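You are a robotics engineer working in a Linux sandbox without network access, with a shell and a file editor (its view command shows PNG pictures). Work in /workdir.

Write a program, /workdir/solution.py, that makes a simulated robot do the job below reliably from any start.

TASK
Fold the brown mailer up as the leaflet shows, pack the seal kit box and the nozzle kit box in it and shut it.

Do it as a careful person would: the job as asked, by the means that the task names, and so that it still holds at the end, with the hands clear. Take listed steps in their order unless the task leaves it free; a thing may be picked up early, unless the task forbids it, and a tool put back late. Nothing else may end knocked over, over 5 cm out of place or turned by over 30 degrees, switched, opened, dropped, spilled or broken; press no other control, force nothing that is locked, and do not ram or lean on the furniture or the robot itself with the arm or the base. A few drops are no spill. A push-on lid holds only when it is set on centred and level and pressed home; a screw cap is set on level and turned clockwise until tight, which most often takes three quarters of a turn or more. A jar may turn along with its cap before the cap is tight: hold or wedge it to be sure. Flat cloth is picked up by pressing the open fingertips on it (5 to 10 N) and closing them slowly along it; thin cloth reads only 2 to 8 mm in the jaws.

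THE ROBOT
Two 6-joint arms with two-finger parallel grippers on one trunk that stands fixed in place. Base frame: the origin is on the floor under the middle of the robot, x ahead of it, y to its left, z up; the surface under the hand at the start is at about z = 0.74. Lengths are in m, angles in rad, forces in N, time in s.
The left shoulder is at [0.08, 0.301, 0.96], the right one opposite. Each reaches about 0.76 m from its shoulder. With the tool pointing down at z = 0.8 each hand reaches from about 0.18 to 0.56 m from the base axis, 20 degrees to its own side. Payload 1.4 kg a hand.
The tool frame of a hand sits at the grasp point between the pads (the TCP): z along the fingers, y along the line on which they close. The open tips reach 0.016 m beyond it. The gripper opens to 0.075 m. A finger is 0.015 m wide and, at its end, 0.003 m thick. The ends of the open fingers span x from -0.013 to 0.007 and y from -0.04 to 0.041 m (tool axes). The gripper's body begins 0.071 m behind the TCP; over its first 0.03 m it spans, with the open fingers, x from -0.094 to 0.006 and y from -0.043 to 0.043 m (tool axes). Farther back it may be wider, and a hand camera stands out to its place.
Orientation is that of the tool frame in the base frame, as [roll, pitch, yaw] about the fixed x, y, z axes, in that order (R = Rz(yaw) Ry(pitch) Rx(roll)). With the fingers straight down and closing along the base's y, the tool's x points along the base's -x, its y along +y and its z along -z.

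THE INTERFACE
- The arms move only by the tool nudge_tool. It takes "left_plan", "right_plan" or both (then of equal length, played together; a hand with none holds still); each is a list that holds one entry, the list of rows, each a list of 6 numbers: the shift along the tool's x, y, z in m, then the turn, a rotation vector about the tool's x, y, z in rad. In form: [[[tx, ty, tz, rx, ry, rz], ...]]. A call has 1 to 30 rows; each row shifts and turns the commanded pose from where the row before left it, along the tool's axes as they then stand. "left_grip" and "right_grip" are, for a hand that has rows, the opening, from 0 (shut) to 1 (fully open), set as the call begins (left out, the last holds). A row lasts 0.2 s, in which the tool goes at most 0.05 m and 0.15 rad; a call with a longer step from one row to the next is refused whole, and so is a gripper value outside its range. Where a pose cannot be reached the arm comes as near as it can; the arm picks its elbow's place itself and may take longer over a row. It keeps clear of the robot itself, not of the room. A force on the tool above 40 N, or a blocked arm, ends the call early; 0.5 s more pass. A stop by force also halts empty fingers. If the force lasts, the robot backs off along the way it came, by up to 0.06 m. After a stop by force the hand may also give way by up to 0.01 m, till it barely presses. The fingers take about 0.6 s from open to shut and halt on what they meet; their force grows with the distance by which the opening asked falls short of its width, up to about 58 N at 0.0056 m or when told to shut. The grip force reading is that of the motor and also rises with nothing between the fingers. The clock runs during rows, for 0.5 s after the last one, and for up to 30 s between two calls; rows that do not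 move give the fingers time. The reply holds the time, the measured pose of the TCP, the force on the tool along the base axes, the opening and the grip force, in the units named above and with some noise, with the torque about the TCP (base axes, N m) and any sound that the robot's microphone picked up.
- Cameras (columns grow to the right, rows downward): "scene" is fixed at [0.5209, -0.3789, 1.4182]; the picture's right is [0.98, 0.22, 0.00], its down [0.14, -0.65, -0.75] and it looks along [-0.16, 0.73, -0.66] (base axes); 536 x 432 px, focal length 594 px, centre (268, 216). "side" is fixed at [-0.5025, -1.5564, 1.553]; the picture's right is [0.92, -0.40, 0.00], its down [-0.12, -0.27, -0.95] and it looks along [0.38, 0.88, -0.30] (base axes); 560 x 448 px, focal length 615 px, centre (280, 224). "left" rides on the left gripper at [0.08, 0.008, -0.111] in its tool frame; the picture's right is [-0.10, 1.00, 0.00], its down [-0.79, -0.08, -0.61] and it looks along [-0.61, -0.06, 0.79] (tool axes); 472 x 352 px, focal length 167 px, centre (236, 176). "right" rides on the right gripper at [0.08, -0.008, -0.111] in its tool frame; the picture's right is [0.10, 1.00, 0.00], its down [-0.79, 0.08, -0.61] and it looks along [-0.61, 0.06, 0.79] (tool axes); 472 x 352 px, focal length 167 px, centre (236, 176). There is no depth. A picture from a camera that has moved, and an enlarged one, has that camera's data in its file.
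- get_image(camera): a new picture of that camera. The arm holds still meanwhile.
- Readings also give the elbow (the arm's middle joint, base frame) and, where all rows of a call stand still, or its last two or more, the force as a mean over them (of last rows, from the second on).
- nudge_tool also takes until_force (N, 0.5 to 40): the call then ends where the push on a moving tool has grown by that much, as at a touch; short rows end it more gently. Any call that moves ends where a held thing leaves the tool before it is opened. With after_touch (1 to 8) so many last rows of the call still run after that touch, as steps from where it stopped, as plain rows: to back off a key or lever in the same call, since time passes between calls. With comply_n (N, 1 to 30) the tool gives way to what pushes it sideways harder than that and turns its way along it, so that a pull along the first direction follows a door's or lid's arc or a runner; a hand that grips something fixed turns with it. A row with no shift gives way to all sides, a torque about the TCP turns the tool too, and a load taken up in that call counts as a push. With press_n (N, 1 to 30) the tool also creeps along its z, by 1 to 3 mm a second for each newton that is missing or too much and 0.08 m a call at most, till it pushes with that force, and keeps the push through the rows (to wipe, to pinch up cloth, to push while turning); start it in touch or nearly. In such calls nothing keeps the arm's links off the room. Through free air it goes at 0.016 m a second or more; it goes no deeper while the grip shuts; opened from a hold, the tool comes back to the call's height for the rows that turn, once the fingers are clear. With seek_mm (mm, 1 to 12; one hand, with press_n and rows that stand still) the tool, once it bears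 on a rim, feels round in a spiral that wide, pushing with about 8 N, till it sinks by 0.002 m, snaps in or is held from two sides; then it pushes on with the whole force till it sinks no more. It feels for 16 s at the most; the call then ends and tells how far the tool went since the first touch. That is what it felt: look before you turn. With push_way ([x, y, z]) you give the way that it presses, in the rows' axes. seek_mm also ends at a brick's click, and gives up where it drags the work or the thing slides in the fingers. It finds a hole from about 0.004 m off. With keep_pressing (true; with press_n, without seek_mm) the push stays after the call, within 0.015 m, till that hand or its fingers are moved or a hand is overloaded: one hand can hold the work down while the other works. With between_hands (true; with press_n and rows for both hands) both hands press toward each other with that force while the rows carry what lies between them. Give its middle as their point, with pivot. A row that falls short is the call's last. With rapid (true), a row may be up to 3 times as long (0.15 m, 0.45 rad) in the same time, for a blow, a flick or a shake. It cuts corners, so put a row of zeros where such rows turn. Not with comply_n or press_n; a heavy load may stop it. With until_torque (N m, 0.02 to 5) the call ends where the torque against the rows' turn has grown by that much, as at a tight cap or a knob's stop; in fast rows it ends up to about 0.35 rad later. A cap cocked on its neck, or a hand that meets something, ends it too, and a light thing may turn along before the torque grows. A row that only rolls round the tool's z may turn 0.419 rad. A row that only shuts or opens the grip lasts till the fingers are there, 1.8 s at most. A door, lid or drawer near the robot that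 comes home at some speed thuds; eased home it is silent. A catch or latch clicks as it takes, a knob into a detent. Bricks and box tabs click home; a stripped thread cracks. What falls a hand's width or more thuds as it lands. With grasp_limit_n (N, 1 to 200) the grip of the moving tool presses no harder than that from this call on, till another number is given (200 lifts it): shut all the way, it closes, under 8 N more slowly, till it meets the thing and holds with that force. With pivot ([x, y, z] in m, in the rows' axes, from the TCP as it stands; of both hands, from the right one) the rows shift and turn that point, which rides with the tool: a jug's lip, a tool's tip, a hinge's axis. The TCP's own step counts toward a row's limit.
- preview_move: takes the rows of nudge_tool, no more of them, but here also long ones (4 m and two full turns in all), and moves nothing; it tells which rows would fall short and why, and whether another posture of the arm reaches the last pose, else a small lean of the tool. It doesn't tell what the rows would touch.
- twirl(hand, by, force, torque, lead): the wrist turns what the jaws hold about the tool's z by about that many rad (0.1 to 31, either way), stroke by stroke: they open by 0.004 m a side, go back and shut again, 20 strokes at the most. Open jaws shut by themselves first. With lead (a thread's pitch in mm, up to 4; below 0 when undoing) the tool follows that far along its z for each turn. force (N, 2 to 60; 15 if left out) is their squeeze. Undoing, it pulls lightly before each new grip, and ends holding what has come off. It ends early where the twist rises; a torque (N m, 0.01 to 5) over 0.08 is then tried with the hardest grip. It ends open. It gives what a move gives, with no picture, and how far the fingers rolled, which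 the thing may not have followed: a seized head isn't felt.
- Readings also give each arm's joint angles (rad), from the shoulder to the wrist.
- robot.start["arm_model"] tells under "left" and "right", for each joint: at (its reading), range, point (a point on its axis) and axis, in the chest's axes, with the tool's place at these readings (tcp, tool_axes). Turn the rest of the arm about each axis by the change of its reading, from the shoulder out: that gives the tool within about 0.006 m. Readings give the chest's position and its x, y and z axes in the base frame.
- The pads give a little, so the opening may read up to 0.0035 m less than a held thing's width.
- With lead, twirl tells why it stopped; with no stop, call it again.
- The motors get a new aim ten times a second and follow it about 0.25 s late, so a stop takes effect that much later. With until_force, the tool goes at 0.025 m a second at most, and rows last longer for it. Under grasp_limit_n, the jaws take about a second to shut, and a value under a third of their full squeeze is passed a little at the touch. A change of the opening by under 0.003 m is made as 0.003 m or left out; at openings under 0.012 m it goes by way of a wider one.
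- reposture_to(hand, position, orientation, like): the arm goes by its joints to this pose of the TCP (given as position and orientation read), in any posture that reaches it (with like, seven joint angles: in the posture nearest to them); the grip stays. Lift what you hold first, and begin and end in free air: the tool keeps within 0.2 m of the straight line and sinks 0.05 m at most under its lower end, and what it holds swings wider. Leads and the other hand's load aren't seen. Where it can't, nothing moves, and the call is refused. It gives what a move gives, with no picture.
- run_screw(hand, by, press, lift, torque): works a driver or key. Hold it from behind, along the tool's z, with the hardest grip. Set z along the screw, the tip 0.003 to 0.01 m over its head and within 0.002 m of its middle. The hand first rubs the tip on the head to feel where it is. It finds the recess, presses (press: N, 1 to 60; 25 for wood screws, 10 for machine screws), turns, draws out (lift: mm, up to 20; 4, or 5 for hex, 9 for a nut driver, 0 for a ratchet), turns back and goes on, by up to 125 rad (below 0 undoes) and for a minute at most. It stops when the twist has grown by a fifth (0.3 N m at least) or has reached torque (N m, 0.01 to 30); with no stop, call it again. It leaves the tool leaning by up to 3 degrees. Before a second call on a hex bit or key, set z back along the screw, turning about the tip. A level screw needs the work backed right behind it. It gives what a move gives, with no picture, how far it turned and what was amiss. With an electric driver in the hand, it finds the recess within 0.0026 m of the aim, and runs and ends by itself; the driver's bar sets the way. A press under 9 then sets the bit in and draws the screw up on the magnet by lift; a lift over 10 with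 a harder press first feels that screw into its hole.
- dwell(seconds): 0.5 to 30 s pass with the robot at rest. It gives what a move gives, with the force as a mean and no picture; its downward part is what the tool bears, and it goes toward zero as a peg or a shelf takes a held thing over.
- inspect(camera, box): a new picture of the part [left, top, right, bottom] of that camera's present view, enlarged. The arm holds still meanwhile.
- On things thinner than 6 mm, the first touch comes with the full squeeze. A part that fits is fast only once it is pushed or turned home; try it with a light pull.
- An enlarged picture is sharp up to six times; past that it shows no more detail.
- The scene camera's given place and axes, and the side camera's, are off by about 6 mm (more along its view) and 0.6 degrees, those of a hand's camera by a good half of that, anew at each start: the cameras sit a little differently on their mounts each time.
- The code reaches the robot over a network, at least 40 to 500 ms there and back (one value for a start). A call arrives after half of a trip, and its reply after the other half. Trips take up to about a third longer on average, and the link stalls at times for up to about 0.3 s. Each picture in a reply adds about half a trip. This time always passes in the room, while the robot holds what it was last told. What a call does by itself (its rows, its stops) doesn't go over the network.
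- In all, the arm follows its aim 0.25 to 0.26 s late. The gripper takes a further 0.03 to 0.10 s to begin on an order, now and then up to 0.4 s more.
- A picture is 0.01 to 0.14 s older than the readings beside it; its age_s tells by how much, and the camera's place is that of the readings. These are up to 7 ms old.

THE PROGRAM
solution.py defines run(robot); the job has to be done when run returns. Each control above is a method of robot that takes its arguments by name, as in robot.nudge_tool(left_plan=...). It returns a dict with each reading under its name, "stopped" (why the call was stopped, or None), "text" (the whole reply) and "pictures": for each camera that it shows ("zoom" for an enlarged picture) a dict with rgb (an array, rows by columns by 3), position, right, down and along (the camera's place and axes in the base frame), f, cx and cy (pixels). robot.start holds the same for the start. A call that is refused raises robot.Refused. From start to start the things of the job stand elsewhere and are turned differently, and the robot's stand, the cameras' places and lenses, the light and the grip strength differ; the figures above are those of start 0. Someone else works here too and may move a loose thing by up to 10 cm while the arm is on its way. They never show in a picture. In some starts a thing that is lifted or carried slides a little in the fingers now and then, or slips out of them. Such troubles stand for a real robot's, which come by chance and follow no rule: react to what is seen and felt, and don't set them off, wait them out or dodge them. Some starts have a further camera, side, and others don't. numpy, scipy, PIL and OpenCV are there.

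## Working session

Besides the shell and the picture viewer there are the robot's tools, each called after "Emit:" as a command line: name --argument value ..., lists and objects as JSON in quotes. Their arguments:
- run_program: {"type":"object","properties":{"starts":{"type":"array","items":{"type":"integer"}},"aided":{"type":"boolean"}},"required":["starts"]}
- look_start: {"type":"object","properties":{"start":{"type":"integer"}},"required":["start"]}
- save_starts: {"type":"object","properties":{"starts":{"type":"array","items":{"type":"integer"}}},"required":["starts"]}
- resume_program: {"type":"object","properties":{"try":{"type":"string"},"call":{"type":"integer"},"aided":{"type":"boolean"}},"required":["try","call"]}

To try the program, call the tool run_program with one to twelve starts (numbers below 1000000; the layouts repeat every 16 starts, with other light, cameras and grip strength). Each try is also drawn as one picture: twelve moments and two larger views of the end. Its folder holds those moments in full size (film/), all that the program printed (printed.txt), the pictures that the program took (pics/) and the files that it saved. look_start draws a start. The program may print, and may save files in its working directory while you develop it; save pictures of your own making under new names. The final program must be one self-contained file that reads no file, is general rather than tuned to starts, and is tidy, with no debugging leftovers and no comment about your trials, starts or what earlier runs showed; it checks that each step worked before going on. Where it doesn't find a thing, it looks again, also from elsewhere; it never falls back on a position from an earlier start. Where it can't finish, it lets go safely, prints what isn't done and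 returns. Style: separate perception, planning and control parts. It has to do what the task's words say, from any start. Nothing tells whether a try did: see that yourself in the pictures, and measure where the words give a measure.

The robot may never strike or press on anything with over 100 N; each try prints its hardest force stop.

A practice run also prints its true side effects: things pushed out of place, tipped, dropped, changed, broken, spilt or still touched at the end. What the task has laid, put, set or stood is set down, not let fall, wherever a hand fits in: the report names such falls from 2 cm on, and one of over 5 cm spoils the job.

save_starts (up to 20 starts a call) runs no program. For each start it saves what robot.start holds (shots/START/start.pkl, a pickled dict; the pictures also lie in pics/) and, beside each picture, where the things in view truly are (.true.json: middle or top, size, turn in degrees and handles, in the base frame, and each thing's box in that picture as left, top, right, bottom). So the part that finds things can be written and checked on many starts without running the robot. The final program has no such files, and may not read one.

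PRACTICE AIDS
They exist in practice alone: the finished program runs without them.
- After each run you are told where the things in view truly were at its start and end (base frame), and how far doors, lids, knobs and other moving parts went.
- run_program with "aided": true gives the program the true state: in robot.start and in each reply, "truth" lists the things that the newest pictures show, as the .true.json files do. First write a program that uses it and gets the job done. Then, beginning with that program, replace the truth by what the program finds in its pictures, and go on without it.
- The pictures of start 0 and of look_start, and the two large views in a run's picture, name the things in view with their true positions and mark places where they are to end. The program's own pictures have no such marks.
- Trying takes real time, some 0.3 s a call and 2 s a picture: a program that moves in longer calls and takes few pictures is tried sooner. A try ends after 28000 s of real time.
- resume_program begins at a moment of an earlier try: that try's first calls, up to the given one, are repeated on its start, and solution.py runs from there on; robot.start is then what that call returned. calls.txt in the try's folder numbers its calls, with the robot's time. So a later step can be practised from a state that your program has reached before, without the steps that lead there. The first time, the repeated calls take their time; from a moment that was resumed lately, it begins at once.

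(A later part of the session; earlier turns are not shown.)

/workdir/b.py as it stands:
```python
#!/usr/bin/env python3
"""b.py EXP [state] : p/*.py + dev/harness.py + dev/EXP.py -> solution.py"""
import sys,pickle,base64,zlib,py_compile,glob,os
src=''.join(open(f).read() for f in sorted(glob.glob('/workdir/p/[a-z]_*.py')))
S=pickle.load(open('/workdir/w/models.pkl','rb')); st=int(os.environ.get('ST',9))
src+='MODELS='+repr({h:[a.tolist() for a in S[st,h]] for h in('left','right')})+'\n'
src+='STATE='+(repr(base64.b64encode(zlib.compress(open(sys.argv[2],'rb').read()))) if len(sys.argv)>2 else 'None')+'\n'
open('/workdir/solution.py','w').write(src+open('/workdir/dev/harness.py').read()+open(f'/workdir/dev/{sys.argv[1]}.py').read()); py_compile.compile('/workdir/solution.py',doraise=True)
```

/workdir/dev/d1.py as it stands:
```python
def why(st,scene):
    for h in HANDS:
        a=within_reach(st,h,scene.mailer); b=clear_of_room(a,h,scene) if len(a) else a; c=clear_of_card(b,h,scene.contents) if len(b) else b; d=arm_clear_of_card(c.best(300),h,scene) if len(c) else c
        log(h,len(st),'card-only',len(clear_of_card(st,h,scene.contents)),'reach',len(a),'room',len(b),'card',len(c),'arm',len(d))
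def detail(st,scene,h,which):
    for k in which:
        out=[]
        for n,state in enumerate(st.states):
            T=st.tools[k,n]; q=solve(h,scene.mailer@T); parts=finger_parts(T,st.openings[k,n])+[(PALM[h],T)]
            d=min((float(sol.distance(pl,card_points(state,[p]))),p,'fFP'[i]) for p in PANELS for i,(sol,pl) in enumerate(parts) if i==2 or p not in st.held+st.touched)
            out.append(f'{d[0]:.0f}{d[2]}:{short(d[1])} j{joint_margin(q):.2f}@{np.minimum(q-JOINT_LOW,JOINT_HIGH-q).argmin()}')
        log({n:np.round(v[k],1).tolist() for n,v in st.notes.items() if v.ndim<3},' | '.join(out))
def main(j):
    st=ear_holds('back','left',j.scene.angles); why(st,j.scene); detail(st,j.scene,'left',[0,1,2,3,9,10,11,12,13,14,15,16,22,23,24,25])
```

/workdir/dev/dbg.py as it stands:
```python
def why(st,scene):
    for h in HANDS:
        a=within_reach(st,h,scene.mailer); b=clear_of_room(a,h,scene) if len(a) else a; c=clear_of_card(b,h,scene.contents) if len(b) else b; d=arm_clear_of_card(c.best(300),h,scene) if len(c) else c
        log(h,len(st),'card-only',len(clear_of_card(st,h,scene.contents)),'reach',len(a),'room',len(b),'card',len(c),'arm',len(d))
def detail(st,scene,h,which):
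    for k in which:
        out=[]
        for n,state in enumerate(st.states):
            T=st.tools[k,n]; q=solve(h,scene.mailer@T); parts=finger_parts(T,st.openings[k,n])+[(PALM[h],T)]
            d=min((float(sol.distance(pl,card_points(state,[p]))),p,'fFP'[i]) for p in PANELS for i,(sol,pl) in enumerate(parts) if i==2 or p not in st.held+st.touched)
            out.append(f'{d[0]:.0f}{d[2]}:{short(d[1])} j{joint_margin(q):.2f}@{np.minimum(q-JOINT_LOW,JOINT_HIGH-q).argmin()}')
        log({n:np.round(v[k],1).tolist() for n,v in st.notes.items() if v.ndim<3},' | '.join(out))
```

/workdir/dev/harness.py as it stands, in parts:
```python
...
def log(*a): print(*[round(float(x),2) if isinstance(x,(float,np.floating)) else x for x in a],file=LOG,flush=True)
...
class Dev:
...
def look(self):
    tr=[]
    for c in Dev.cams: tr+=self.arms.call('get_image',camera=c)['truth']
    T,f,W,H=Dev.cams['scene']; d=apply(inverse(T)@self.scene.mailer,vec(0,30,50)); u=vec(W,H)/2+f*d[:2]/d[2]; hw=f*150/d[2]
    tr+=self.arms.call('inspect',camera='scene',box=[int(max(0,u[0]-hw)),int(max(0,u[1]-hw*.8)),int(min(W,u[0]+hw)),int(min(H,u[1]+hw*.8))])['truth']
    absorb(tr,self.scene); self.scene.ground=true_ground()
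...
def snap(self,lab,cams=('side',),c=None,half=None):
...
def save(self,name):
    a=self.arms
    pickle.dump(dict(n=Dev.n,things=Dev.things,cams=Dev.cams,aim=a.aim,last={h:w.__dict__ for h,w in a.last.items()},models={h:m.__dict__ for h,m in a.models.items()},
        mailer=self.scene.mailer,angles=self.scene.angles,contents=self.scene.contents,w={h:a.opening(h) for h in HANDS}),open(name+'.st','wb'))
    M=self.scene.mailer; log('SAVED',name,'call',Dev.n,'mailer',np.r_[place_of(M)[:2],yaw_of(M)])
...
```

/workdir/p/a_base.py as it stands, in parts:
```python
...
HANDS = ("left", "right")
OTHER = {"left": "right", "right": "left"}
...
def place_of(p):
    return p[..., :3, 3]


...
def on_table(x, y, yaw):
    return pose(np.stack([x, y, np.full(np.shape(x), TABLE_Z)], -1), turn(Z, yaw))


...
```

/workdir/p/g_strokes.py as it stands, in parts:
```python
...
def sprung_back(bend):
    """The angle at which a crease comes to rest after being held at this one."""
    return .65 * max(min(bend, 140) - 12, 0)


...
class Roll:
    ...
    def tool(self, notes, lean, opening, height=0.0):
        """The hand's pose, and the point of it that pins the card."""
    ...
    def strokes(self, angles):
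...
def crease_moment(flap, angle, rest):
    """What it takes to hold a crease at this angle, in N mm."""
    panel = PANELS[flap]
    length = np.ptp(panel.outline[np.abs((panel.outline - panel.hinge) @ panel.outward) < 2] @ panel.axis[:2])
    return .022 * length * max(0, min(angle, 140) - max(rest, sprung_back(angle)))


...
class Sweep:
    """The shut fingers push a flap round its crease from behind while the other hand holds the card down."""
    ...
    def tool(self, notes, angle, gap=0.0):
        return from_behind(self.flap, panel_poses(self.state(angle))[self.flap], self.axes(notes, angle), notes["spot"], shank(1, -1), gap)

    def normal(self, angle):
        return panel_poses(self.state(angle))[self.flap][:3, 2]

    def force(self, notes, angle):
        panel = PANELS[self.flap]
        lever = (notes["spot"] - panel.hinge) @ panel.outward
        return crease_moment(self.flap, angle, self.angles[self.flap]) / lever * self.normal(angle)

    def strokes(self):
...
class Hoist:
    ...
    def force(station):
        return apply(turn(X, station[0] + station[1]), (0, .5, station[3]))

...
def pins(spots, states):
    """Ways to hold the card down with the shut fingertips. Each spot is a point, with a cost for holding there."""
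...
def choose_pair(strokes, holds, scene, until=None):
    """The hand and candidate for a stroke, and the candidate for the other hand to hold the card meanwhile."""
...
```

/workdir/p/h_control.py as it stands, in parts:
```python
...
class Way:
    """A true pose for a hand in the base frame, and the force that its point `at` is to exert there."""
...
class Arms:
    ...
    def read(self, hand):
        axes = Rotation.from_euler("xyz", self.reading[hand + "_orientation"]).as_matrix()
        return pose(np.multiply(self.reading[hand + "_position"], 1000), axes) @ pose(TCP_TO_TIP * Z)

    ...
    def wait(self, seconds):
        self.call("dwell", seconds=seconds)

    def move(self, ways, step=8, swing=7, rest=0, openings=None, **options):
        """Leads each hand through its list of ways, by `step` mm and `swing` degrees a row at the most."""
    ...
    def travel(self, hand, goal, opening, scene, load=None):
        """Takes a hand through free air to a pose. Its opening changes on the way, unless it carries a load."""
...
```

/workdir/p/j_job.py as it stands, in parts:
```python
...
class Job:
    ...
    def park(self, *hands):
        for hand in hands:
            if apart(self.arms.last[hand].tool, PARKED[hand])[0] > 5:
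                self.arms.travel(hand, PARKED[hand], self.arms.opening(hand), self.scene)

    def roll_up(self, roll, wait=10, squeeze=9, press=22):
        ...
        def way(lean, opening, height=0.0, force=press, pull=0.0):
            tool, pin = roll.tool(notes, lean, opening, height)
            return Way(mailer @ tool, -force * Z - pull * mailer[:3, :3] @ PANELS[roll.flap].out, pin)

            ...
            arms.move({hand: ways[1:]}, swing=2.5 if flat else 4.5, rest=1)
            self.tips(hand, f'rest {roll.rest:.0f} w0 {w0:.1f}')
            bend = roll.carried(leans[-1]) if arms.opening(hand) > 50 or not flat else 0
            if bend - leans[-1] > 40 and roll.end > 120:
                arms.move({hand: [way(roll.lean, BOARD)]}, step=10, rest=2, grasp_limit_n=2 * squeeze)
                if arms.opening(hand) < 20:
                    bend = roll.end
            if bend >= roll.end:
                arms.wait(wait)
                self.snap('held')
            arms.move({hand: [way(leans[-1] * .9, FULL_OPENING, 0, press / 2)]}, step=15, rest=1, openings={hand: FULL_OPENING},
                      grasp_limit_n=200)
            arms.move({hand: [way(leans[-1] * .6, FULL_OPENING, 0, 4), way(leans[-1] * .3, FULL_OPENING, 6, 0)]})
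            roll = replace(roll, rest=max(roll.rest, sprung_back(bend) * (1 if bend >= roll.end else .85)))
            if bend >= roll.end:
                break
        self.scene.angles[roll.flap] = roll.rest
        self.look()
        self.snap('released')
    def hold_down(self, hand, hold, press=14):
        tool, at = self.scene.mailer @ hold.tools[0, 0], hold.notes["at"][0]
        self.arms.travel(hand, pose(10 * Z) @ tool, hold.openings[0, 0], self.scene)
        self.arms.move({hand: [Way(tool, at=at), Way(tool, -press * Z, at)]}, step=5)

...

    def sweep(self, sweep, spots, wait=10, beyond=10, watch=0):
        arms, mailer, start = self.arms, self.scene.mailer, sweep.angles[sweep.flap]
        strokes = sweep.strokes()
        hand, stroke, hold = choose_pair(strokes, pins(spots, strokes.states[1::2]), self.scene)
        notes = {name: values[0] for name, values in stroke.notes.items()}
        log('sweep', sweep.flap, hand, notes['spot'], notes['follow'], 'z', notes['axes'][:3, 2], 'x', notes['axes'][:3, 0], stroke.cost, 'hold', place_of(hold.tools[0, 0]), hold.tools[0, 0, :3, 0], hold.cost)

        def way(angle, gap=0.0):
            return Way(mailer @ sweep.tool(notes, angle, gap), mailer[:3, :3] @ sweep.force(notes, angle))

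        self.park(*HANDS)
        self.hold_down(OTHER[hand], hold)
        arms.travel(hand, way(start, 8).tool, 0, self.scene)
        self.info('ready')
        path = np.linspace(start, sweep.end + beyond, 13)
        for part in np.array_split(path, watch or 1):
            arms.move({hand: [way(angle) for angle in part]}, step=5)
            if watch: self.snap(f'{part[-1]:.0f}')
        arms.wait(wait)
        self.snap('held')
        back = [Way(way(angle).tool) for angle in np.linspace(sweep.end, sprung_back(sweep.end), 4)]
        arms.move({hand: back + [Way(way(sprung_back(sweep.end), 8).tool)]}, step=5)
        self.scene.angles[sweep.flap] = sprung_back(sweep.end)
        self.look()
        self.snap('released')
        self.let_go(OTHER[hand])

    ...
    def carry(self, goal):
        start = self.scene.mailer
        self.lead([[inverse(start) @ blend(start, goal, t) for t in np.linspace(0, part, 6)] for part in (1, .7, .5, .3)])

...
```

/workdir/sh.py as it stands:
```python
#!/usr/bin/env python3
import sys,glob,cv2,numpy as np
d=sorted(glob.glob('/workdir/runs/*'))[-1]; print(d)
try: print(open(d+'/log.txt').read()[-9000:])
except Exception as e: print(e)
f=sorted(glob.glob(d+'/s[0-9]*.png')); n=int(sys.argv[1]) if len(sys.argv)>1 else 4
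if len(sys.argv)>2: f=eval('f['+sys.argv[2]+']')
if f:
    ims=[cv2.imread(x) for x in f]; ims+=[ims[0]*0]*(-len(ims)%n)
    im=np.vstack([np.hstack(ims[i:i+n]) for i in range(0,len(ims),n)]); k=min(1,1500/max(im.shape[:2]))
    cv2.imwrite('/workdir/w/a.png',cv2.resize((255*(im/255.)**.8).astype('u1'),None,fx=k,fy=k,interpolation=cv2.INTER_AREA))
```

Emit:
resume_program --try "runs/046_start9" --call 199 --aided true

```text
start 9: the program ran to its end; ended at 555 s after 83 calls; force stops 0; side effects: none; picture: runs/047_start9/film.png
truly, at the start (base frame, m): brown mailer middle [0.389, -0.088, 0.741], turned -99.0 degrees; seal kit box middle [0.572, 0.161, 0.75], turned -174.0 degrees; brown mailer inside top [0.393, -0.089, 0.743], turned -99.0 degrees; nozzle kit box middle [0.255, -0.316, 0.75], turned -52.0 degrees; brown mailer right wall top middle [0.365, -0.241, 0.741], turned to -0.0 degrees (shut 90.0, open 0.0); brown mailer right inner wall middle [0.36, -0.275, 0.741], turned to -0.0 degrees (shut 90.0, open 0.0); brown mailer right front ear middle [0.292, -0.182, 0.741], turned to -0.0 degrees (shut 90.0, open 0.0); brown mailer right outer wall middle [0.371, -0.207, 0.741], turned to -0.0 degrees (shut 90.0, open 0.0); brown mailer right back ear middle [0.453, -0.207, 0.741], turned to 0.0 degrees (shut 90.0, open 0.0); brown mailer front wall middle [0.308, -0.075, 0.741], turned to 0.0 degrees (shut 90.0, open 0.0); inlet valve middle [0.182, -0.37, 0.753], turned -135.0 degrees; inlet valve middle [0.224, -0.412, 0.753], turned -110.0 degrees; brown mailer back wall middle [0.471, -0.101, 0.741], turned to -0.0 degrees (shut 90.0, open 0.0); inlet valve middle [0.267, -0.455, 0.753], turned -85.0 degrees; brown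 mailer right lid wing middle [0.536, -0.213, 0.741], turned to 0.0 degrees (shut 90.0, open 0.0); brown mailer left front ear middle [0.325, 0.031, 0.741], turned to -0.0 degrees (shut 90.0, open 0.0)
truly, at the end (base frame, m): brown mailer middle [0.404, -0.02, 0.741], turned -92.0 degrees; seal kit box middle [0.573, 0.171, 0.75], turned 174.0 degrees; brown mailer inside top [0.408, -0.021, 0.743], turned -92.0 degrees; nozzle kit box middle [0.255, -0.316, 0.75], turned -52.0 degrees; inlet valve middle [0.224, -0.412, 0.753], turned -110.0 degrees; inlet valve middle [0.182, -0.37, 0.753], turned -135.0 degrees; inlet valve middle [0.267, -0.455, 0.753], turned -85.0 degrees; brown mailer right inner wall middle [0.398, -0.205, 0.77], turned to 1.0 degrees (shut 90.0, open 0.0); brown mailer right wall top middle [0.399, -0.173, 0.759], turned to 1.1 degrees (shut 90.0, open 0.0); brown mailer right lid wing middle [0.468, -0.123, 0.853], turned to 0.2 degrees (shut 90.0, open 0.0); leaflet middle [0.34, -0.662, 0.873], turned -135.0 degrees; brown mailer right front ear middle [0.367, -0.103, 0.775], turned to 92.2 degrees (shut 90.0, open 0.0); brown mailer left wall top middle [0.409, 0.106, 0.795], turned to 40.4 degrees (shut 90.0, open 0.0); brown mailer right outer wall middle [0.4, -0.139, 0.75], turned to 15.5 degrees (shut 90.0, open 0.0); brown mailer left inner wall middle [0.408, 0.079, 0.812], turned to 59.3 degrees (shut 90.0, open 0.0); brown mailer left lid wing middle [0.475, 0.077, 0.853], turned to 0.2 degrees (shut 90.0, open 0.0)
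truly, parts that move: brown mailer right wall top turns from 90 (shut) to 0 (open) degrees: -0 at the start, -0.1 to 2.8 on the way, 1.1 at the end; brown mailer right inner wall turns from 90 (shut) to 0 (open) degrees: -0 at the start, -0.1 to 1.4 on the way, 1 at the end; brown mailer right front ear turns from 90 (shut) to 0 (open) degrees: -0 at the start, -1 to 155.6 on the way, 92.2 at the end; brown mailer right outer wall turns from 90 (shut) to 0 (open) degrees: -0 at the start, -0 to 38.1 on the way, 15.5 at the end; brown mailer right back ear turns from 90 (shut) to 0 (open) degrees: 0 at the start, -1.3 to 156.6 on the way, 92.9 at the end; brown mailer front wall turns from 90 (shut) to 0 (open) degrees: 0 at the start, 0 to 79.8 on the way, 79.7 at the end; brown mailer back wall turns from 90 (shut) to 0 (open) degrees: -0 at the start, -0.1 to 138.7 on the way, 80.1 at the end; brown mailer right lid wing turns from 90 (shut) to 0 (open) degrees: 0 at the start, 0 to 0.3 on the way, 0.2 at the end
```

```bash
cd /workdir && ./sh.py 5 | cut -c1-200
```

```text
/workdir/runs/047_start9
lead right {'x': 28.0, 'flip': 1.0, 'pitch': -30.0} [1.3]
[205] part 0 R [-30.7 -57.4 111.5] err[-2.1  0.9  1.1] F[ 2.5 -0.1  1.5] w2.7
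       dM=[-29.    2.4   0.2] tilt=41 front=80 rfe=93 rbe=93 lfe=92 back=65 lbe=91 lo=36 lid=4
[207] part 1 R [ 69.2 -57.6  72. ] err[-1.   0.7 -0.8] F[-0.3  0.4  1.7] w2.7
       dM=[21.   0.3  0.8] tilt=42 front=79 rfe=92 ro=38 rbe=93 rt=3 lfe=92 back=66 ri=1 lbe=91 lid=4 lo=15
[209] part 2 R [ 29.  -57.1  39.7] err[ 1.   1.2 -0.3] F[-0.3 -0.7  0.6] w2.7
       dM=[ 0.7  2.5 -0.2] tilt=0 front=79 rfe=92 ro=16 rbe=93 lfe=92 back=66 rt=1 ri=1 lbe=91 lid=4 lo=15
[212] led R [ 46.8 -63.4  70.5] err[-1.2  0.9 -3.6] F[-0.7  1.2 -1.4] w25.6
       dM=[ 0.7  2.5 -0.2] tilt=0 rfe=92 front=79 ro=16 rbe=93 rt=1 lfe=92 back=66 ri=1 lid=4 lbe=91 lo=15
SAVED rocked call 216 mailer [405.5 -17.4 -92.9]
stand back left left {'x': -112.0, 'flip': -1.0, 'pitch': -50.0} [1.3]
[223] on L [-83.9  44.2  48.9] err[0.6 1.2 0.3] F[-0.6 -1.6  0.9] w2.2
       dM=[ 0.5  0.3 -0.3] tilt=0 lbe=91 lo=15 lfe=92 lt=1 back=66 lid=4 li=1 front=79 rbe=93 rfe=92
[225] upright L [-83.   23.2  39.8] err[ 2.   0.  -0.2] F[-0.8  0.9  4.8] w2.2
       dM=[ 0.5  0.5 -0.5] tilt=0 lbe=90 lfe=92 lo=15 lt=1 back=92 li=1 front=79 lid=4 rbe=93 rfe=92
[229] up L [-84.4   9.5  66.5] err[ 0.6  0.7 -1.6] F[ 1.6  2.2 -2.7] w24.1
       dM=[ 1.1 -0.6  0.1] tilt=0 lfe=92 lbe=89 lo=15 lt=1 li=1 back=81 front=79 lid=4 rbe=93 rfe=92
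SAVED stood call 235 mailer [405.1 -18.5 -92.7]
   options left 9 [0.5] 152
   options right 0 [] 0
wrap left left {'y': 0.0, 'flip': -1.0, 'pitch': -30.0} [0.7] hold [ 28.  -32.2   4.8] [-0.  -1.  -0.2] [-0.3  0.2 -0.9] [1.2]
[243] [18.  0.] L [-198.4   -0.2   20.6] err[-0.1 -0.2 -0.4] F[-1.1  1.6 -1.4] w0.0 R [ 31.4 -33.1   2.3] err[ 3.4 -0.9 -2.6] F[ 1.7 -1.1 14.6] w0.0
       dM=[ 0.1 -0.2  0. ] tilt=0 li=1 front=79 rfe=92 lt=1 rbe=93 ro=16 lo=15 back=81 lfe=92 rt=1 lbe=89 lid=4
[249] [92.  0.] L [-90.   -1.3 110.3] err[-0.5 -1.3 -2.3] F[-1.1 -0.6 -0.8] w0.0 R [ 31.4 -33.    2.3] err[ 3.4 -0.8 -2.6] F[ 1.3 -1.6 15.2] w0.0
       dM=[-0.1 -0.1  0. ] tilt=0 li=5 front=79 rfe=92 lt=6 rbe=93 lo=86 lfe=92 ro=16 lbe=89 back=81 rt=1
[253] [90 55] L [-74.8   1.5  76.8] err[3.5 1.5 7. ] F[-0.6  0.4  3.5] w75.0 R [ 31.4 -33.    2.3] err[ 3.4 -0.8 -2.6] F[ 0.7 -1.6 13.7] w0.0
       dM=[-0.2 -0.1  0. ] tilt=0 lt=33 li=14 front=79 rfe=92 lo=92 lfe=98 lbe=100 rbe=93 ro=16 back=81 lid=4
[257] [ 90 105] L [-63.7   6.   49.7] err[1.5 6.  9.3] F[-2.3 -1.   3.8] w59.1 R [ 31.4 -32.9   2.2] err[ 3.4 -0.7 -2.7] F[ 0.5 -1.3 14.6] w0.0
       dM=[ 0.1  0.2 -0. ] tilt=0 lt=76 li=15 lo=92 front=79 lfe=104 lbe=106 rfe=92 rbe=93 ro=16 back=81 lid=4
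[260] [ 90 135] L [-69.3   8.5  37.9] err[ 1.1  8.5 10.4] F[-0.6  2.1  3. ] w39.4 R [ 31.6 -32.7   2.2] err[ 3.6 -0.5 -2.7] F[ 0.1 -1.7 14. ] w0.0
       dM=[ 0.2  0.2 -0.1] tilt=0 lt=74 li=57 lo=92 lbe=99 lfe=100 front=79 rfe=92 rbe=93 ro=16 back=80 lid=4
[262] [ 90 150] L [-73.2   8.1  32.7] err[1.4 8.1 8.7] F[-3.9 -3.6  3.7] w29.7 R [ 31.5 -32.8   2.2] err[ 3.5 -0.6 -2.7] F[ 0.7 -2.  14.3] w0.0
       dM=[ 0.2  0.4 -0.2] tilt=0 li=76 lo=91 lt=72 lbe=97 lfe=97 front=79 rfe=92 rbe=93 ro=16 back=80 lid=4
[264] [ 90 165] L [-77.2   8.3  30.9] err[2.1 8.3 8. ] F[-1.3 -0.2  1.6] w20.7 R [ 31.4 -32.8   2.3] err[ 3.4 -0.6 -2.6] F[ 0.9 -1.  14.3] w0.0
       dM=[ 0.1  0.4 -0.2] tilt=0 li=92 lo=91 lt=70 lbe=94 lfe=94 front=79 rfe=92 rbe=93 ro=16 back=80 rt=1
[266] [ 90 180] L [-81.5   8.3  30.8] err[3.2 8.3 7. ] F[-1.8 -0.7  2.2] w11.2 R [ 31.5 -32.8   2.3] err[ 3.5 -0.6 -2.6] F[ 0.5 -0.8 13.8] w0.0
       dM=[ 0.2  0.4 -0.2] tilt=0 li=107 lo=90 lt=69 lbe=91 lfe=91 front=79 rfe=92 rbe=93 ro=16 back=80 rt=1
[268] pinched L [-82.9   8.4  30.7] err[1.7 8.4 6.9] F[-1.3 -0.2  2.3] w8.5 R [ 31.4 -32.8   2.3] err[ 3.4 -0.6 -2.6] F[ 1.2 -0.5 14.5] w0.0
       dM=[ 0.1  0.4 -0.2] tilt=0 li=111 lo=90 lt=69 lbe=90 lfe=90 front=80 rfe=92 rbe=93 ro=16 back=80 rt=1
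[270] open L [-82.    7.8  30.6] err[2.6 7.8 6.8] F[-1.6  0.   1.7] w29.7 R [ 31.4 -32.8   2.3] err[ 3.4 -0.6 -2.6] F[ 1.3 -1.4 14.2] w0.0
       dM=[ 0.1  0.4 -0.2] tilt=0 li=100 lo=89 lt=63 lbe=89 lfe=89 front=80 rfe=92 rbe=93 ro=16 back=80 rt=1
[280] side
       dM=[ 2.6 -1.1  0.8] tilt=0 ri=1 rt=1 rfe=92 lt=40 ro=16 li=59
SAVED left call 282 mailer [405.2 -18.4 -92.7]
took 102.22
```

View /workdir/w/a.png

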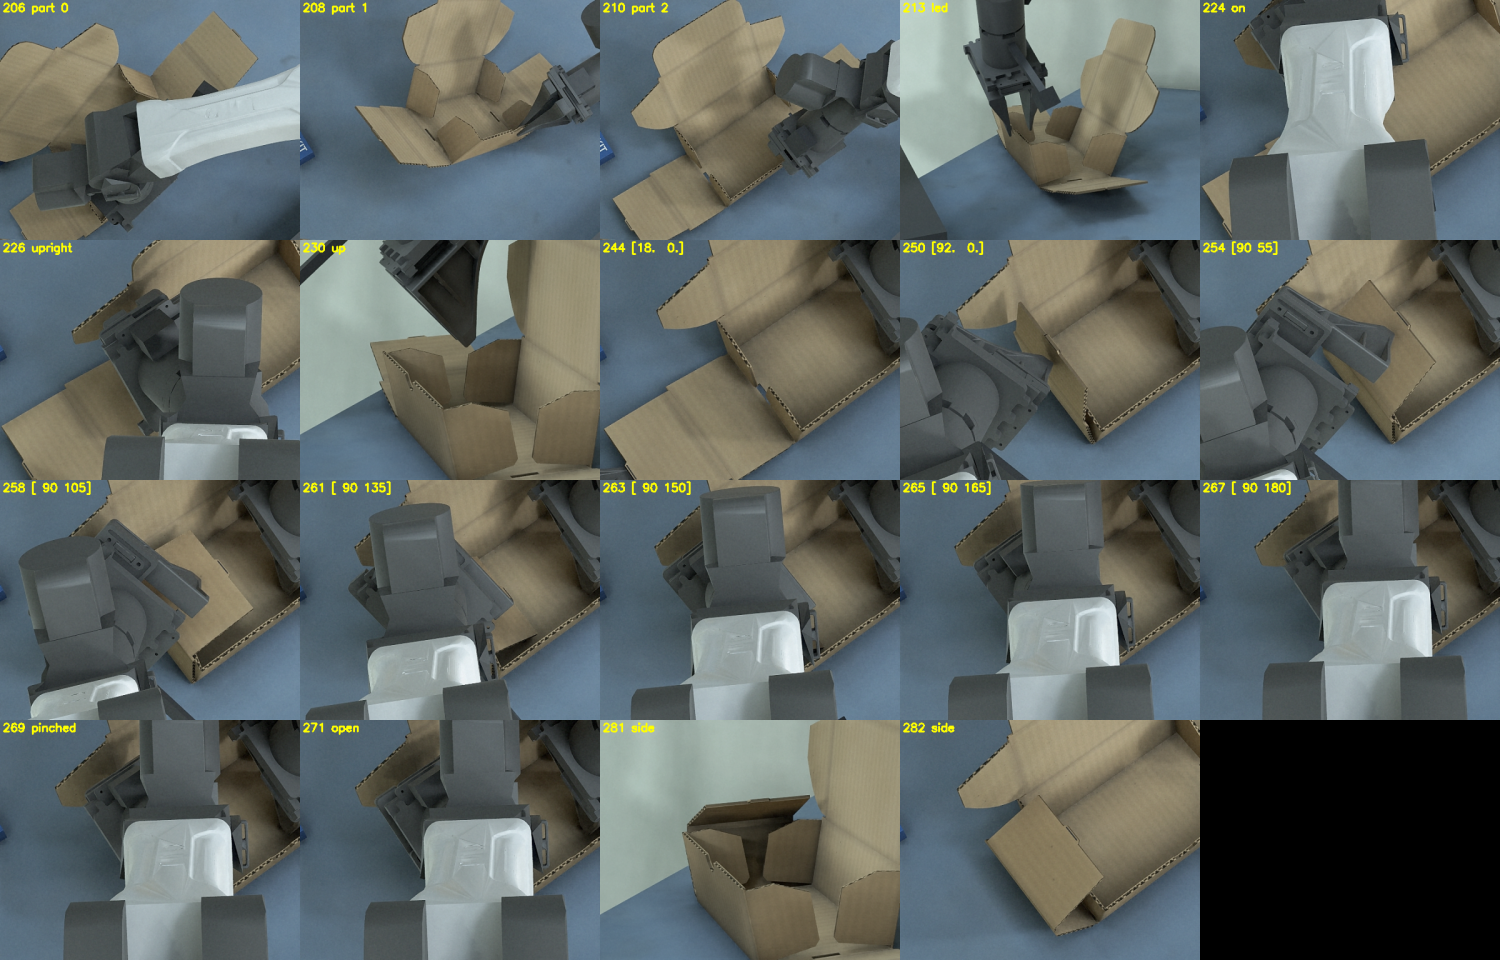

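```bash
cd /workdir
ls runs/020* | head -20; grep -l "front=1[34]" runs/*/log.txt | head -20; grep -h -o "\(front\|back\|fw\|bw\|li\|ri\)=1[3-9][0-9][.0-9]*" runs/*/log.txt runs/*/printed.txt | sort | uniq -c | sort -k2 | tail -40
```

```text
calls.txt
film
film.png
held.st
log.txt
pics
printed.txt
s000.png
s001.png
s002.png
s003.png
s004.png
s005.png
s006.png
s007.png
solution.py
runs/024_start9/log.txt
runs/027_start9/log.txt
runs/028_start9/log.txt
      1 back=135
      1 back=138
      1 front=136
      1 front=138
      1 front=141
      3 li=130
```

```bash
cd /workdir && grep -n -E "(^|[^0-9.])1(39|4[0-9])\.[0-9]" runs/01*/log.txt runs/02[0-3]*/log.txt 2>/dev/null | grep -v "tips\|err" | cut -c1-220 | head -20
cat > dev/e8.py <<'E'
def main(j):
    a,M=j.arms,j.scene.mailer
    Dev.c,Dev.half=(0,-30,30),150
    sw=Sweep('front',((40,-100),(-40,-100)),138,dict(j.scene.angles)); st=sw.strokes()
    hand,stroke,hold=choose_pair(st,pins([(x,y,3,0) for x in(-130,130) for y in(20,35)],st.states[1::2]),j.scene)
    notes={n:v[0] for n,v in stroke.notes.items()}; log(hand,notes)
    j.park(*HANDS); j.hold_down(OTHER[hand],hold)
    a.travel(hand,M@sw.tool(notes,80,8),0,j.scene)
    a.move({hand:[Way(M@sw.tool(notes,x),M[:3,:3]@sw.force(notes,x)) for x in range(80,141,10)]},step=5); j.snap('140')
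    for x,f in((150,4),(160,8),(165,16)):
        a.move({hand:[Way(M@sw.tool(notes,x),M[:3,:3]@sw.normal(x)*f)]},step=5,rest=3); j.snap(f'{x} {f}')
    a.wait(30)
    a.move({hand:[Way(M@sw.tool(notes,x,4)) for x in range(140,69,-10)]},step=5); j.snap('rel')
E
./b.py e8 runs/029_start9/carried.st && ./dry.py
```

```text
runs/017_start9/log.txt:6:[26] 30 L [-73.1  -1.4   3.7] F[ 0.7  1.2 11.8] w45.0 R [142.1  18.6  15.9] F[ 4.2  0.6 -1. ] w0.0
runs/018_start9/log.txt:6:       {'M': (-10.0, 4.0, 1.0, -99.0, 0), 'liw': 0.6, 'rwt': -0.5, 'lwt': -0.5, 'row': 140.9, 'riw': 14.8, 'lfe': 1.3, 'lbe': 1.2, 'rfe': 0.2}
runs/018_start9/log.txt:10:       {'M': (-10.0, 4.0, 1.0, -99.0, 0), 'liw': 0.5, 'rwt': -0.5, 'lwt': -0.5, 'row': 141.5, 'riw': 14.9, 'lfe': 1.3, 'lbe': 1.2, 'rfe': 0.2}
runs/018_start9/log.txt:12:       {'M': (-10.0, 4.0, 1.0, -99.0, 0), 'liw': 0.5, 'rwt': -0.5, 'lwt': -0.5, 'row': 142.0, 'riw': 14.9, 'lfe': 1.3, 'lbe': 1.2, 'rfe': 0.2}
runs/019_start9/log.txt:26:       M=(-11.0, 4.0, 1.0, -99.0, 0) row=139.0 riw=16.4
runs/019_start9/log.txt:30:       M=(-11.0, 4.0, 1.0, -99.0, 0) row=139.2 riw=16.4
runs/021_start9/log.txt:12:[21] rel L [-55.6 -85.2  85.2] F[2.4 4.6 0.4] w74.7 R [200.6   2.6 148.1] F[-0.5  0.4 -0.6] w74.8
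runs/021_start9/log.txt:16:[27] pinched L [-186.5   27.3    0.3] F[-0.6 -0.6 13. ] w66.1 R [203.1   5.9 148.1] F[-0.1  1.   0.3] w74.8
runs/021_start9/log.txt:17:[28] lift L [-173.6   28.2   14.1] F[-0.1  1.9 10.3] w46.6 R [203.1   5.9 148.2] F[0.1 0.7 0.9] w74.8
runs/021_start9/log.txt:19:[32] rel L [-186.7   29.9   82.2] F[1.5 4.9 0.5] w75.0 R [203.3   5.8 147.9] F[-0.   0.1  0.1] w74.8
   options left 300 [0.1] 300
   options right 300 [0.1] 300
left {'axes': array([[ 0.9,  0.1,  0.5,  0. ],
took 5.5
```

Emit:
resume_program --try "runs/029_start9" --call 40 --aided true

```text
start 9: the program ran to its end; ended at 148 s after 19 calls; force stops 0; side effects: spares mailer right side is still touched; picture: runs/048_start9/film.png
truly, at the start (base frame, m): brown mailer middle [0.389, -0.088, 0.741], turned -99.0 degrees; seal kit box middle [0.572, 0.161, 0.75], turned -174.0 degrees; brown mailer inside top [0.393, -0.089, 0.743], turned -99.0 degrees; nozzle kit box middle [0.255, -0.316, 0.75], turned -52.0 degrees; brown mailer right wall top middle [0.365, -0.241, 0.741], turned to -0.0 degrees (shut 90.0, open 0.0); brown mailer right inner wall middle [0.36, -0.275, 0.741], turned to -0.0 degrees (shut 90.0, open 0.0); brown mailer right front ear middle [0.292, -0.182, 0.741], turned to -0.0 degrees (shut 90.0, open 0.0); brown mailer right outer wall middle [0.371, -0.207, 0.741], turned to -0.0 degrees (shut 90.0, open 0.0); brown mailer right back ear middle [0.453, -0.207, 0.741], turned to 0.0 degrees (shut 90.0, open 0.0); brown mailer front wall middle [0.308, -0.075, 0.741], turned to 0.0 degrees (shut 90.0, open 0.0); inlet valve middle [0.182, -0.37, 0.753], turned -135.0 degrees; inlet valve middle [0.224, -0.412, 0.753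], turned -110.0 degrees; brown mailer back wall middle [0.471, -0.101, 0.741], turned to -0.0 degrees (shut 90.0, open 0.0); inlet valve middle [0.267, -0.455, 0.753], turned -85.0 degrees; brown mailer right lid wing middle [0.536, -0.213, 0.741], turned to 0.0 degrees (shut 90.0, open 0.0); brown mailer left front ear middle [0.325, 0.031, 0.741], turned to -0.0 degrees (shut 90.0, open 0.0)
truly, at the end (base frame, m): brown mailer middle [0.388, -0.04, 0.742], turned -138.0 degrees; seal kit box middle [0.572, 0.161, 0.75], turned -174.0 degrees; brown mailer inside top [0.391, -0.043, 0.743], turned -138.0 degrees; nozzle kit box middle [0.255, -0.316, 0.75], turned -52.0 degrees; brown mailer right outer wall middle [0.298, -0.12, 0.741], turned to -0.1 degrees (shut 90.0, open 0.0); brown mailer right wall top middle [0.272, -0.143, 0.741], turned to 0.6 degrees (shut 90.0, open 0.0); brown mailer right back ear middle [0.362, -0.173, 0.742], turned to 0.2 degrees (shut 90.0, open 0.0); brown mailer front wall middle [0.356, -0.005, 0.772], turned to 97.3 degrees (shut 90.0, open 0.0); brown mailer right inner wall middle [0.247, -0.166, 0.742], turned to -0.0 degrees (shut 90.0, open 0.0); brown mailer right front ear middle [0.27, -0.06, 0.773], turned to -43.8 degrees (shut 90.0, open 0.0); brown mailer right lid wing middle [0.422, -0.23, 0.742], turned to 0.2 degrees (shut 90.0, open 0.0); brown mailer left front ear middle [0.422, 0.074, 0.773], turned to -43.8 degrees (shut 90.0, open 0.0); brown mailer back wall middle [0.443, -0.103, 0.741], turned to 0.0 degrees (shut 90.0, open 0.0); brown mailer left outer wall middle [0.478, 0.039, 0.742], turned to 0.1 degrees (shut 90.0, open 0.0); brown mailer lid middle [0.497, -0.163, 0.742], turned to -0.0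 degrees (shut 90.0, open 0.0); brown mailer left wall top middle [0.504, 0.062, 0.742], turned to -0.1 degrees (shut 90.0, open 0.0)
truly, parts that move: brown mailer right wall top turns from 90 (shut) to 0 (open) degrees: -0 at the start, -0.1 to 0.6 on the way, 0.6 at the end; brown mailer right inner wall turns from 90 (shut) to 0 (open) degrees: -0 at the start, -0 to -0 on the way, -0 at the end; brown mailer right front ear turns from 90 (shut) to 0 (open) degrees: -0 at the start, -76.5 to -0 on the way, -43.8 at the end; brown mailer right outer wall turns from 90 (shut) to 0 (open) degrees: -0 at the start, -0.1 to 0.5 on the way, -0.1 at the end; brown mailer right back ear turns from 90 (shut) to 0 (open) degrees: 0 at the start, 0 to 0.2 on the way, 0.2 at the end; brown mailer front wall turns from 90 (shut) to 0 (open) degrees: 0 at the start, 0 to 162.2 on the way, 97.3 at the end; brown mailer back wall turns from 90 (shut) to 0 (open) degrees: -0 at the start, -0 to -0 on the way, 0 at the end; brown mailer right lid wing turns from 90 (shut) to 0 (open) degrees: 0 at the start, 0 to 0.2 on the way, 0.2 at the end
```

```bash
cd /workdir && ./sh.py 5 | cut -c1-200
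```

```text
/workdir/runs/048_start9
   options left 300 [0.1] 300
   options right 300 [0.1] 300
left {'axes': array([[ 0.9,  0.1,  0.5,  0. ],
       [-0.1, -1. ,  0.2,  0. ],
       [ 0.5, -0.2, -0.9,  0. ],
       [ 0. ,  0. ,  0. ,  1. ]]), 'spot': array([  40., -100.]), 'follow': 0.0}
[49] 140 L [ 37.1 -18.8  36.3] err[-2.9 -1.3 -0.1] F[ 0.1 -5.2  4.3] w0.0 R [130.7  32.2   2.3] err[ 1.7  3.1 -1.7] F[ 0.1  0.3 13.9] w0.0
       dM=[-0.1  0.   0. ] tilt=0 front=137 rfe=-3 lfe=-3
[51] 150 4 L [ 37.4 -17.3  34.5] err[-2.6 -5.5  4.7] F[-1.5 -4.8  6.1] w0.0 R [130.7  32.3   2.3] err[ 1.7  3.2 -1.7] F[-0.2  0.5 14.2] w0.0
       dM=[-0.   0.1 -0.1] tilt=0 front=140 rfe=-7 lfe=-7
[53] 160 8 L [ 36.6 -15.4  30.5] err[-3.4 -8.   8.3] F[-0.  -6.3 10.9] w0.0 R [130.6  32.3   2.2] err[ 1.6  3.2 -1.8] F[-0.4  0.5 13.2] w0.0
       dM=[-0.1  0.4 -0.2] tilt=0 front=143 rfe=-14 lfe=-14
[55] 165 16 L [ 36.2 -13.9  26.2] err[-3.8 -8.2  8. ] F[-0.6 -7.5 18.9] w0.0 R [130.7  32.4   2.2] err[ 1.6  3.3 -1.8] F[ 0.2 -0.3 14.1] w0.0
       dM=[-0.1  0.4 -0.2] tilt=0 front=148 rfe=-24 lfe=-24
[58] rel L [ 41.3 -82.1  39.1] err[ 1.3 -1.6 -3.5] F[ 0.2  2.1 -0.6] w0.0 R [130.7  32.3   2.4] err[ 1.6  3.2 -1.7] F[ 1.2  1.  14. ] w0.0
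       dM=[-0.1  0.7 -0.3] tilt=0 front=97 rfe=-44 lfe=-44
took 56.93
```

```bash
cd /workdir
cat dev/dbg.py > dev/d1.py; cat >> dev/d1.py <<'E'
def main(j):
    for w,y in(('back',104),('front',-104)):
      for P in ((385,-35,-138),(385,-35,-120),(400,-20,-155),(400,-15,-92)):
        j.scene.mailer=on_table(*P)
        sw=Sweep(w,((60,y),(-60,y),(25,y),(-25,y)),148,dict(j.scene.angles)); st=sw.strokes(); log(w,P)
        try:
            hand,s,hold=choose_pair(st,pins([(s*x,y,3,0) for s in(1,-1) for x in(130,140) for y in(-32,-18,0,18,32)],st.states[1::2]),j.scene); log(hand,s.cost,s.notes['spot'],s.notes['follow'],s.notes['axes'][0,:3,2],hold.cost,place_of(hold.tools[0,0]))
        except Trouble as e: log(e)
E
./b.py d1 runs/046_start9/back.st && ./dry.py
```

```text
back (385, -35, -138)
   options left 0 [] 0
   options right 300 [0.8] 170
right [0.8] [[ 60. 104.]] [0.2] [-0.6 -0.6 -0.5] [0.3] [-134.3  -29.9    5.1]
back (385, -35, -120)
   options left 0 [] 0
   options right 300 [0.8] 300
right [0.8] [[ 60. 104.]] [0.2] [-0.6 -0.6 -0.5] [0.3] [-134.    -1.     5.2]
back (400, -20, -155)
   options left 0 [] 0
   options right 300 [0.8] 66
right [0.8] [[ 60. 104.]] [0.] [-0.  -0.9 -0.5] [0.7] [-135.3  -14.2    5.2]
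back (400, -15, -92)
   options left 3 [4.3] 300
   options right 44 [2.2] 300
right [2.2] [[ 60. 104.]] [0.2] [-0.8 -0.2 -0.5] [0.3] [-134.    -1.     5.2]
front (385, -35, -138)
   options left 290 [0.1] 208
   options right 300 [0.1] 295
right [0.1] [[  60. -104.]] [0.] [-0.1  0.3 -0.9] [0.1] [-135.     3.2    4. ]
front (385, -35, -120)
   options left 290 [0.1] 300
   options right 297 [0.1] 297
right [0.1] [[  60. -104.]] [0.] [ 0.1  0.3 -0.9] [0.2] [-139.     2.5    3.8]
front (400, -20, -155)
   options left 295 [0.1] 109
   options right 300 [0.1] 292
right [0.3] [[  60. -104.]] [0.] [-0.5  0.4 -0.8] [0.2] [-138.1   21.5    4. ]
front (400, -15, -92)
   options left 297 [0.1] 299
   options right 292 [0.1] 296
right [0.1] [[  60. -104.]] [0.] [ 0.1  0.3 -0.9] [0.2] [-135.3   14.     4.7]
took 48.31
```

```bash
cd /workdir && python3 - <<'E'
s=open('p/g_strokes.py').read()
s=s.replace("return .65 * max(min(bend, 140) - 12, 0)","return .65 * max(bend - 12, 0)")
s=s.replace("max(0, min(angle, 140) - max(rest, sprung_back(angle)))","max(0, angle - max(rest, sprung_back(angle)))")
open('p/g_strokes.py','w').write(s)
s=open('p/j_job.py').read()
s=s.replace("def sweep(self, sweep, spots, wait=10, beyond=10, watch=0):","def sweep(self, sweep, spots, wait=10, beyond=10, watch=0, press=0, hold_force=14):")
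s=s.replace("""        self.hold_down(OTHER[hand], hold)
        arms.travel(hand, way(start, 8).tool, 0, self.scene)""","""        self.hold_down(OTHER[hand], hold, hold_force)
        arms.travel(hand, way(start, 8).tool, 0, self.scene)""")
s=s.replace("""        arms.wait(wait)
        self.snap('held')
        back =""","""        if press:
            self.snap('over')
            normal = mailer[:3, :3] @ sweep.normal(sweep.end)
            arms.move({hand: [Way(way(sweep.end + 8).tool, press * normal)]}, rest=4)
            arms.move({hand: [Way(way(sweep.end).tool, press * .6 * normal)]})
        arms.wait(wait)
        self.snap('held')
        back =""")
open('p/j_job.py','w').write(s)
E
cat > dev/e6.py <<'E'
def main(j):
    Dev.c,Dev.half=(0,0,60),190
    for w,y in(('back',104),('front',-104)):
        j.sweep(Sweep(w,((60,y),(-60,y),(25,y),(-25,y)),148,dict(j.scene.angles)),[(s*x,yy,3,0) for s in(1,-1) for x in(130,140) for yy in(-32,-18,0,18,32)],beyond=0,press=16,hold_force=18); j.look(); j.save(w)
    Dev.c,Dev.half=(0,0,60),150
    j.carry(on_table(400,-15,-92)); j.save('carried')
E
./b.py e6 runs/046_start9/back.st && time ./dry.py
```

```text
   options left 0 [] 0
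   options right 300 [0.8] 171
sweep back right [ 60. 104.] 0.2 z [-0.6 -0.6 -0.5] x [ 0.8 -0.4 -0.4] [0.8] hold [-134.3  -29.9    5.1] [ 1.  -0.   0.3] [0.3]
SAVED back call 118 mailer [ 378.4  -29.  -139.7]
   options left 276 [0.1] 120
   options right 300 [0.1] 299
sweep front right [  60. -104.] 0.0 z [-0.1  0.3 -0.9] x [0.7 0.7 0.2] [0.1] hold [-141.1    6.     5. ] [ 0.5 -0.8 -0.2] [0.3]
SAVED front call 142 mailer [ 378.4  -29.  -139.7]
lead left {'x': -28.0, 'flip': -1.0, 'pitch': 0.0} [0.1]
SAVED carried call 158 mailer [400. -15. -92.]
took 17.09

real	0m17.840s
user	0m14.956s
sys	0m2.684s
```

Emit:
resume_program --try "runs/046_start9" --call 93 --aided true

```text
start 9: the program ran to its end; ended at 284 s after 39 calls; force stops 1, the hardest at 40 N; side effects: none; picture: runs/049_start9/film.png
truly, at the start (base frame, m): brown mailer middle [0.389, -0.088, 0.741], turned -99.0 degrees; seal kit box middle [0.572, 0.161, 0.75], turned -174.0 degrees; brown mailer inside top [0.393, -0.089, 0.743], turned -99.0 degrees; nozzle kit box middle [0.255, -0.316, 0.75], turned -52.0 degrees; brown mailer right wall top middle [0.365, -0.241, 0.741], turned to -0.0 degrees (shut 90.0, open 0.0); brown mailer right inner wall middle [0.36, -0.275, 0.741], turned to -0.0 degrees (shut 90.0, open 0.0); brown mailer right front ear middle [0.292, -0.182, 0.741], turned to -0.0 degrees (shut 90.0, open 0.0); brown mailer right outer wall middle [0.371, -0.207, 0.741], turned to -0.0 degrees (shut 90.0, open 0.0); brown mailer right back ear middle [0.453, -0.207, 0.741], turned to 0.0 degrees (shut 90.0, open 0.0); brown mailer front wall middle [0.308, -0.075, 0.741], turned to 0.0 degrees (shut 90.0, open 0.0); inlet valve middle [0.182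, -0.37, 0.753], turned -135.0 degrees; inlet valve middle [0.224, -0.412, 0.753], turned -110.0 degrees; brown mailer back wall middle [0.471, -0.101, 0.741], turned to -0.0 degrees (shut 90.0, open 0.0); inlet valve middle [0.267, -0.455, 0.753], turned -85.0 degrees; brown mailer right lid wing middle [0.536, -0.213, 0.741], turned to 0.0 degrees (shut 90.0, open 0.0); brown mailer left front ear middle [0.325, 0.031, 0.741], turned to -0.0 degrees (shut 90.0, open 0.0)
truly, at the end (base frame, m): brown mailer middle [0.37, -0.023, 0.741], turned -143.0 degrees; seal kit box middle [0.572, 0.161, 0.75], turned -174.0 degrees; brown mailer inside top [0.372, -0.026, 0.743], turned -143.0 degrees; nozzle kit box middle [0.255, -0.316, 0.75], turned -52.0 degrees; brown mailer left wall top middle [0.494, 0.07, 0.742], turned to 1.1 degrees (shut 90.0, open 0.0); brown mailer left outer wall middle [0.466, 0.049, 0.742], turned to 0.0 degrees (shut 90.0, open 0.0); brown mailer left inner wall middle [0.522, 0.09, 0.742], turned to -0.1 degrees (shut 90.0, open 0.0); brown mailer left back ear middle [0.49, -0.005, 0.771], turned to -7.2 degrees (shut 90.0, open 0.0); brown mailer right outer wall middle [0.273, -0.094, 0.742], turned to 0.4 degrees (shut 90.0, open 0.0); brown mailer right back ear middle [0.318, -0.133, 0.771], turned to -7.2 degrees (shut 90.0, open 0.0); brown mailer right front ear middle [0.248, -0.039, 0.77], turned to -0.9 degrees (shut 90.0, open 0.0); brown mailer left front ear middle [0.421, 0.089, 0.77], turned to -0.9 degrees (shut 90.0, open 0.0); brown mailer back wall middle [0.402, -0.067, 0.773], turned to 84.1 degrees (shut 90.0, open 0.0); brown mailer right wall top middle [0.245, -0.115, 0.742], turned to 0.1 degrees (shut 90.0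, open 0.0); brown mailer right lid wing middle [0.325, -0.13, 0.854], turned to 0.3 degrees (shut 90.0, open 0.0); brown mailer front wall middle [0.334, 0.025, 0.772], turned to 74.8 degrees (shut 90.0, open 0.0)
truly, parts that move: brown mailer right wall top turns from 90 (shut) to 0 (open) degrees: -0 at the start, -0.1 to 0.1 on the way, 0.1 at the end; brown mailer right inner wall turns from 90 (shut) to 0 (open) degrees: -0 at the start, -0.1 to -0 on the way, -0 at the end; brown mailer right front ear turns from 90 (shut) to 0 (open) degrees: -0 at the start, -1 to -0 on the way, -0.9 at the end; brown mailer right outer wall turns from 90 (shut) to 0 (open) degrees: -0 at the start, -0 to 0.5 on the way, 0.4 at the end; brown mailer right back ear turns from 90 (shut) to 0 (open) degrees: 0 at the start, -19.4 to 0.3 on the way, -7.2 at the end; brown mailer front wall turns from 90 (shut) to 0 (open) degrees: 0 at the start, 0 to 79.6 on the way, 74.8 at the end; brown mailer back wall turns from 90 (shut) to 0 (open) degrees: -0 at the start, -0.1 to 145.2 on the way, 84.1 at the end; brown mailer right lid wing turns from 90 (shut) to 0 (open) degrees: 0 at the start, 0 to 0.3 on the way, 0.3 at the end
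```

```bash
cd /workdir && ./sh.py 4 | cut -c1-200
```

```text
/workdir/runs/049_start9
   options left 0 [] 0
   options right 300 [0.8] 171
sweep back right [ 60. 104.] 0.2 z [-0.6 -0.6 -0.5] x [ 0.8 -0.4 -0.4] [0.8] hold [-134.3  -29.9    5.1] [ 1.  -0.   0.3] [0.3]
[103] ready L [-137.9  -33.6    0.9] err[-3.6 -3.7 -4.3] F[-0.9  0.4 17.2] w0.0 R [59.1 75.3 53. ] err[-0.9  2.2  1.8] F[-1.1  1.5  0.5] w0.0
[104] over L [-137.8  -33.7    0.8] err[-3.5 -3.8 -4.4] F[-0.5  0.5 17.4] w0.0 R [63.9 14.1 35.8] err[3.9 4.3 1.8] F[4.1 5.7 6.5] w0.0
       dM=[ 0.2 -1.1 -0.1] tilt=0 lt=1 rbe=-7 lbe=-7 back=140
[108] held L [-138.6  -34.     0.8] err[-4.3 -4.1 -4.3] F[-1.6 -0.1 18.3] w0.0 R [65.5 -1.2 32.2] err[  5.5 -11.1  -1.8] F[0.5 1.2 6.7] w0.0
       dM=[  0.5 -10.6  -3.7] tilt=0 rbe=-19 lt=1 lbe=-19 back=144
[113] released L [-137.2  -32.5    0.8] err[-3.9 -4.4 -4.3] F[-0.8 -0.5 16.4] w0.0 R [53.5 81.  53.6] err[-0.8  0.1 -0. ] F[ 0.2 -1.1  0.9] w0.0
       dM=[ 0. -0.  0.] tilt=0 lt=1 rbe=-7 back=85 lid=4 lbe=-7
SAVED back call 118 mailer [ 370.9  -21.6 -143.7]
   options left 286 [0.1] 85
   options right 300 [0.1] 296
sweep front right [  60. -104.] 0.0 z [-0.1  0.3 -0.9] x [0.7 0.7 0.2] [0.1] hold [-136.1   22.6    5.1] [0.9 0.5 0.3] [0.2]
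   ! 126 right hand out of reach, approached as far as the arm can: row 22 (row 22: the arm would meet the other arm; short by 0.015 m and 0.07 rad)
   ! 127 right hand out of reach, approached as far as the arm can: row 1 (row 1: the arm would meet the other arm; short by 0.048 m and 0.157 rad)
[127] ready L [-136.2   16.9    0.5] err[-0.1 -5.7 -4.6] F[ 0.2 -0.3 16.5] w0.0 R [ 45.5 -41.  159.8] err[-14.5  35.6 109.7] F[0.6 1.1 0.4] w0.0
   ! 128 right hand out of reach, approached as far as the arm can: row 1 (row 1: the arm would meet the other arm; short by 0.048 m and 0.157 rad)
[128] over L [-136.2   16.9    0.5] err[-0.1 -5.7 -4.6] F[ 0.6 -0.3 16. ] w0.0 R [ 45.4 -41.  159.8] err[-14.6 -32.3 127.9] F[ 1.2  0.4 -0.5] w0.0
       dM=[-0.1  0.2  0.1] tilt=0 lt=1 lbe=-7 lid=4 back=85 front=79
   ! 130 stopped in row 5 (right hand): the force on the tool passed its limit at 40 N (the readings are from after the stop); the commanded pose is now the measured one
ABORT a move ended early: stopped in row 5 (right hand): the force on the tool passed its limit at 40 N (the readings are from after the stop); the commanded pose is now the measured one
[130] abort L [-136.5   24.5    7. ] err[0. 0. 0.] F[ 1.1 -1.7  0.1] w0.0 R [74.4 10.6 26. ] err[0. 0. 0.] F[ 3.7 -0.   1.3] w0.0
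       dM=[1.3 0.3 0.1] tilt=0 lt=1 lbe=-7 rbe=-7 back=84 front=75
took 73.16
```

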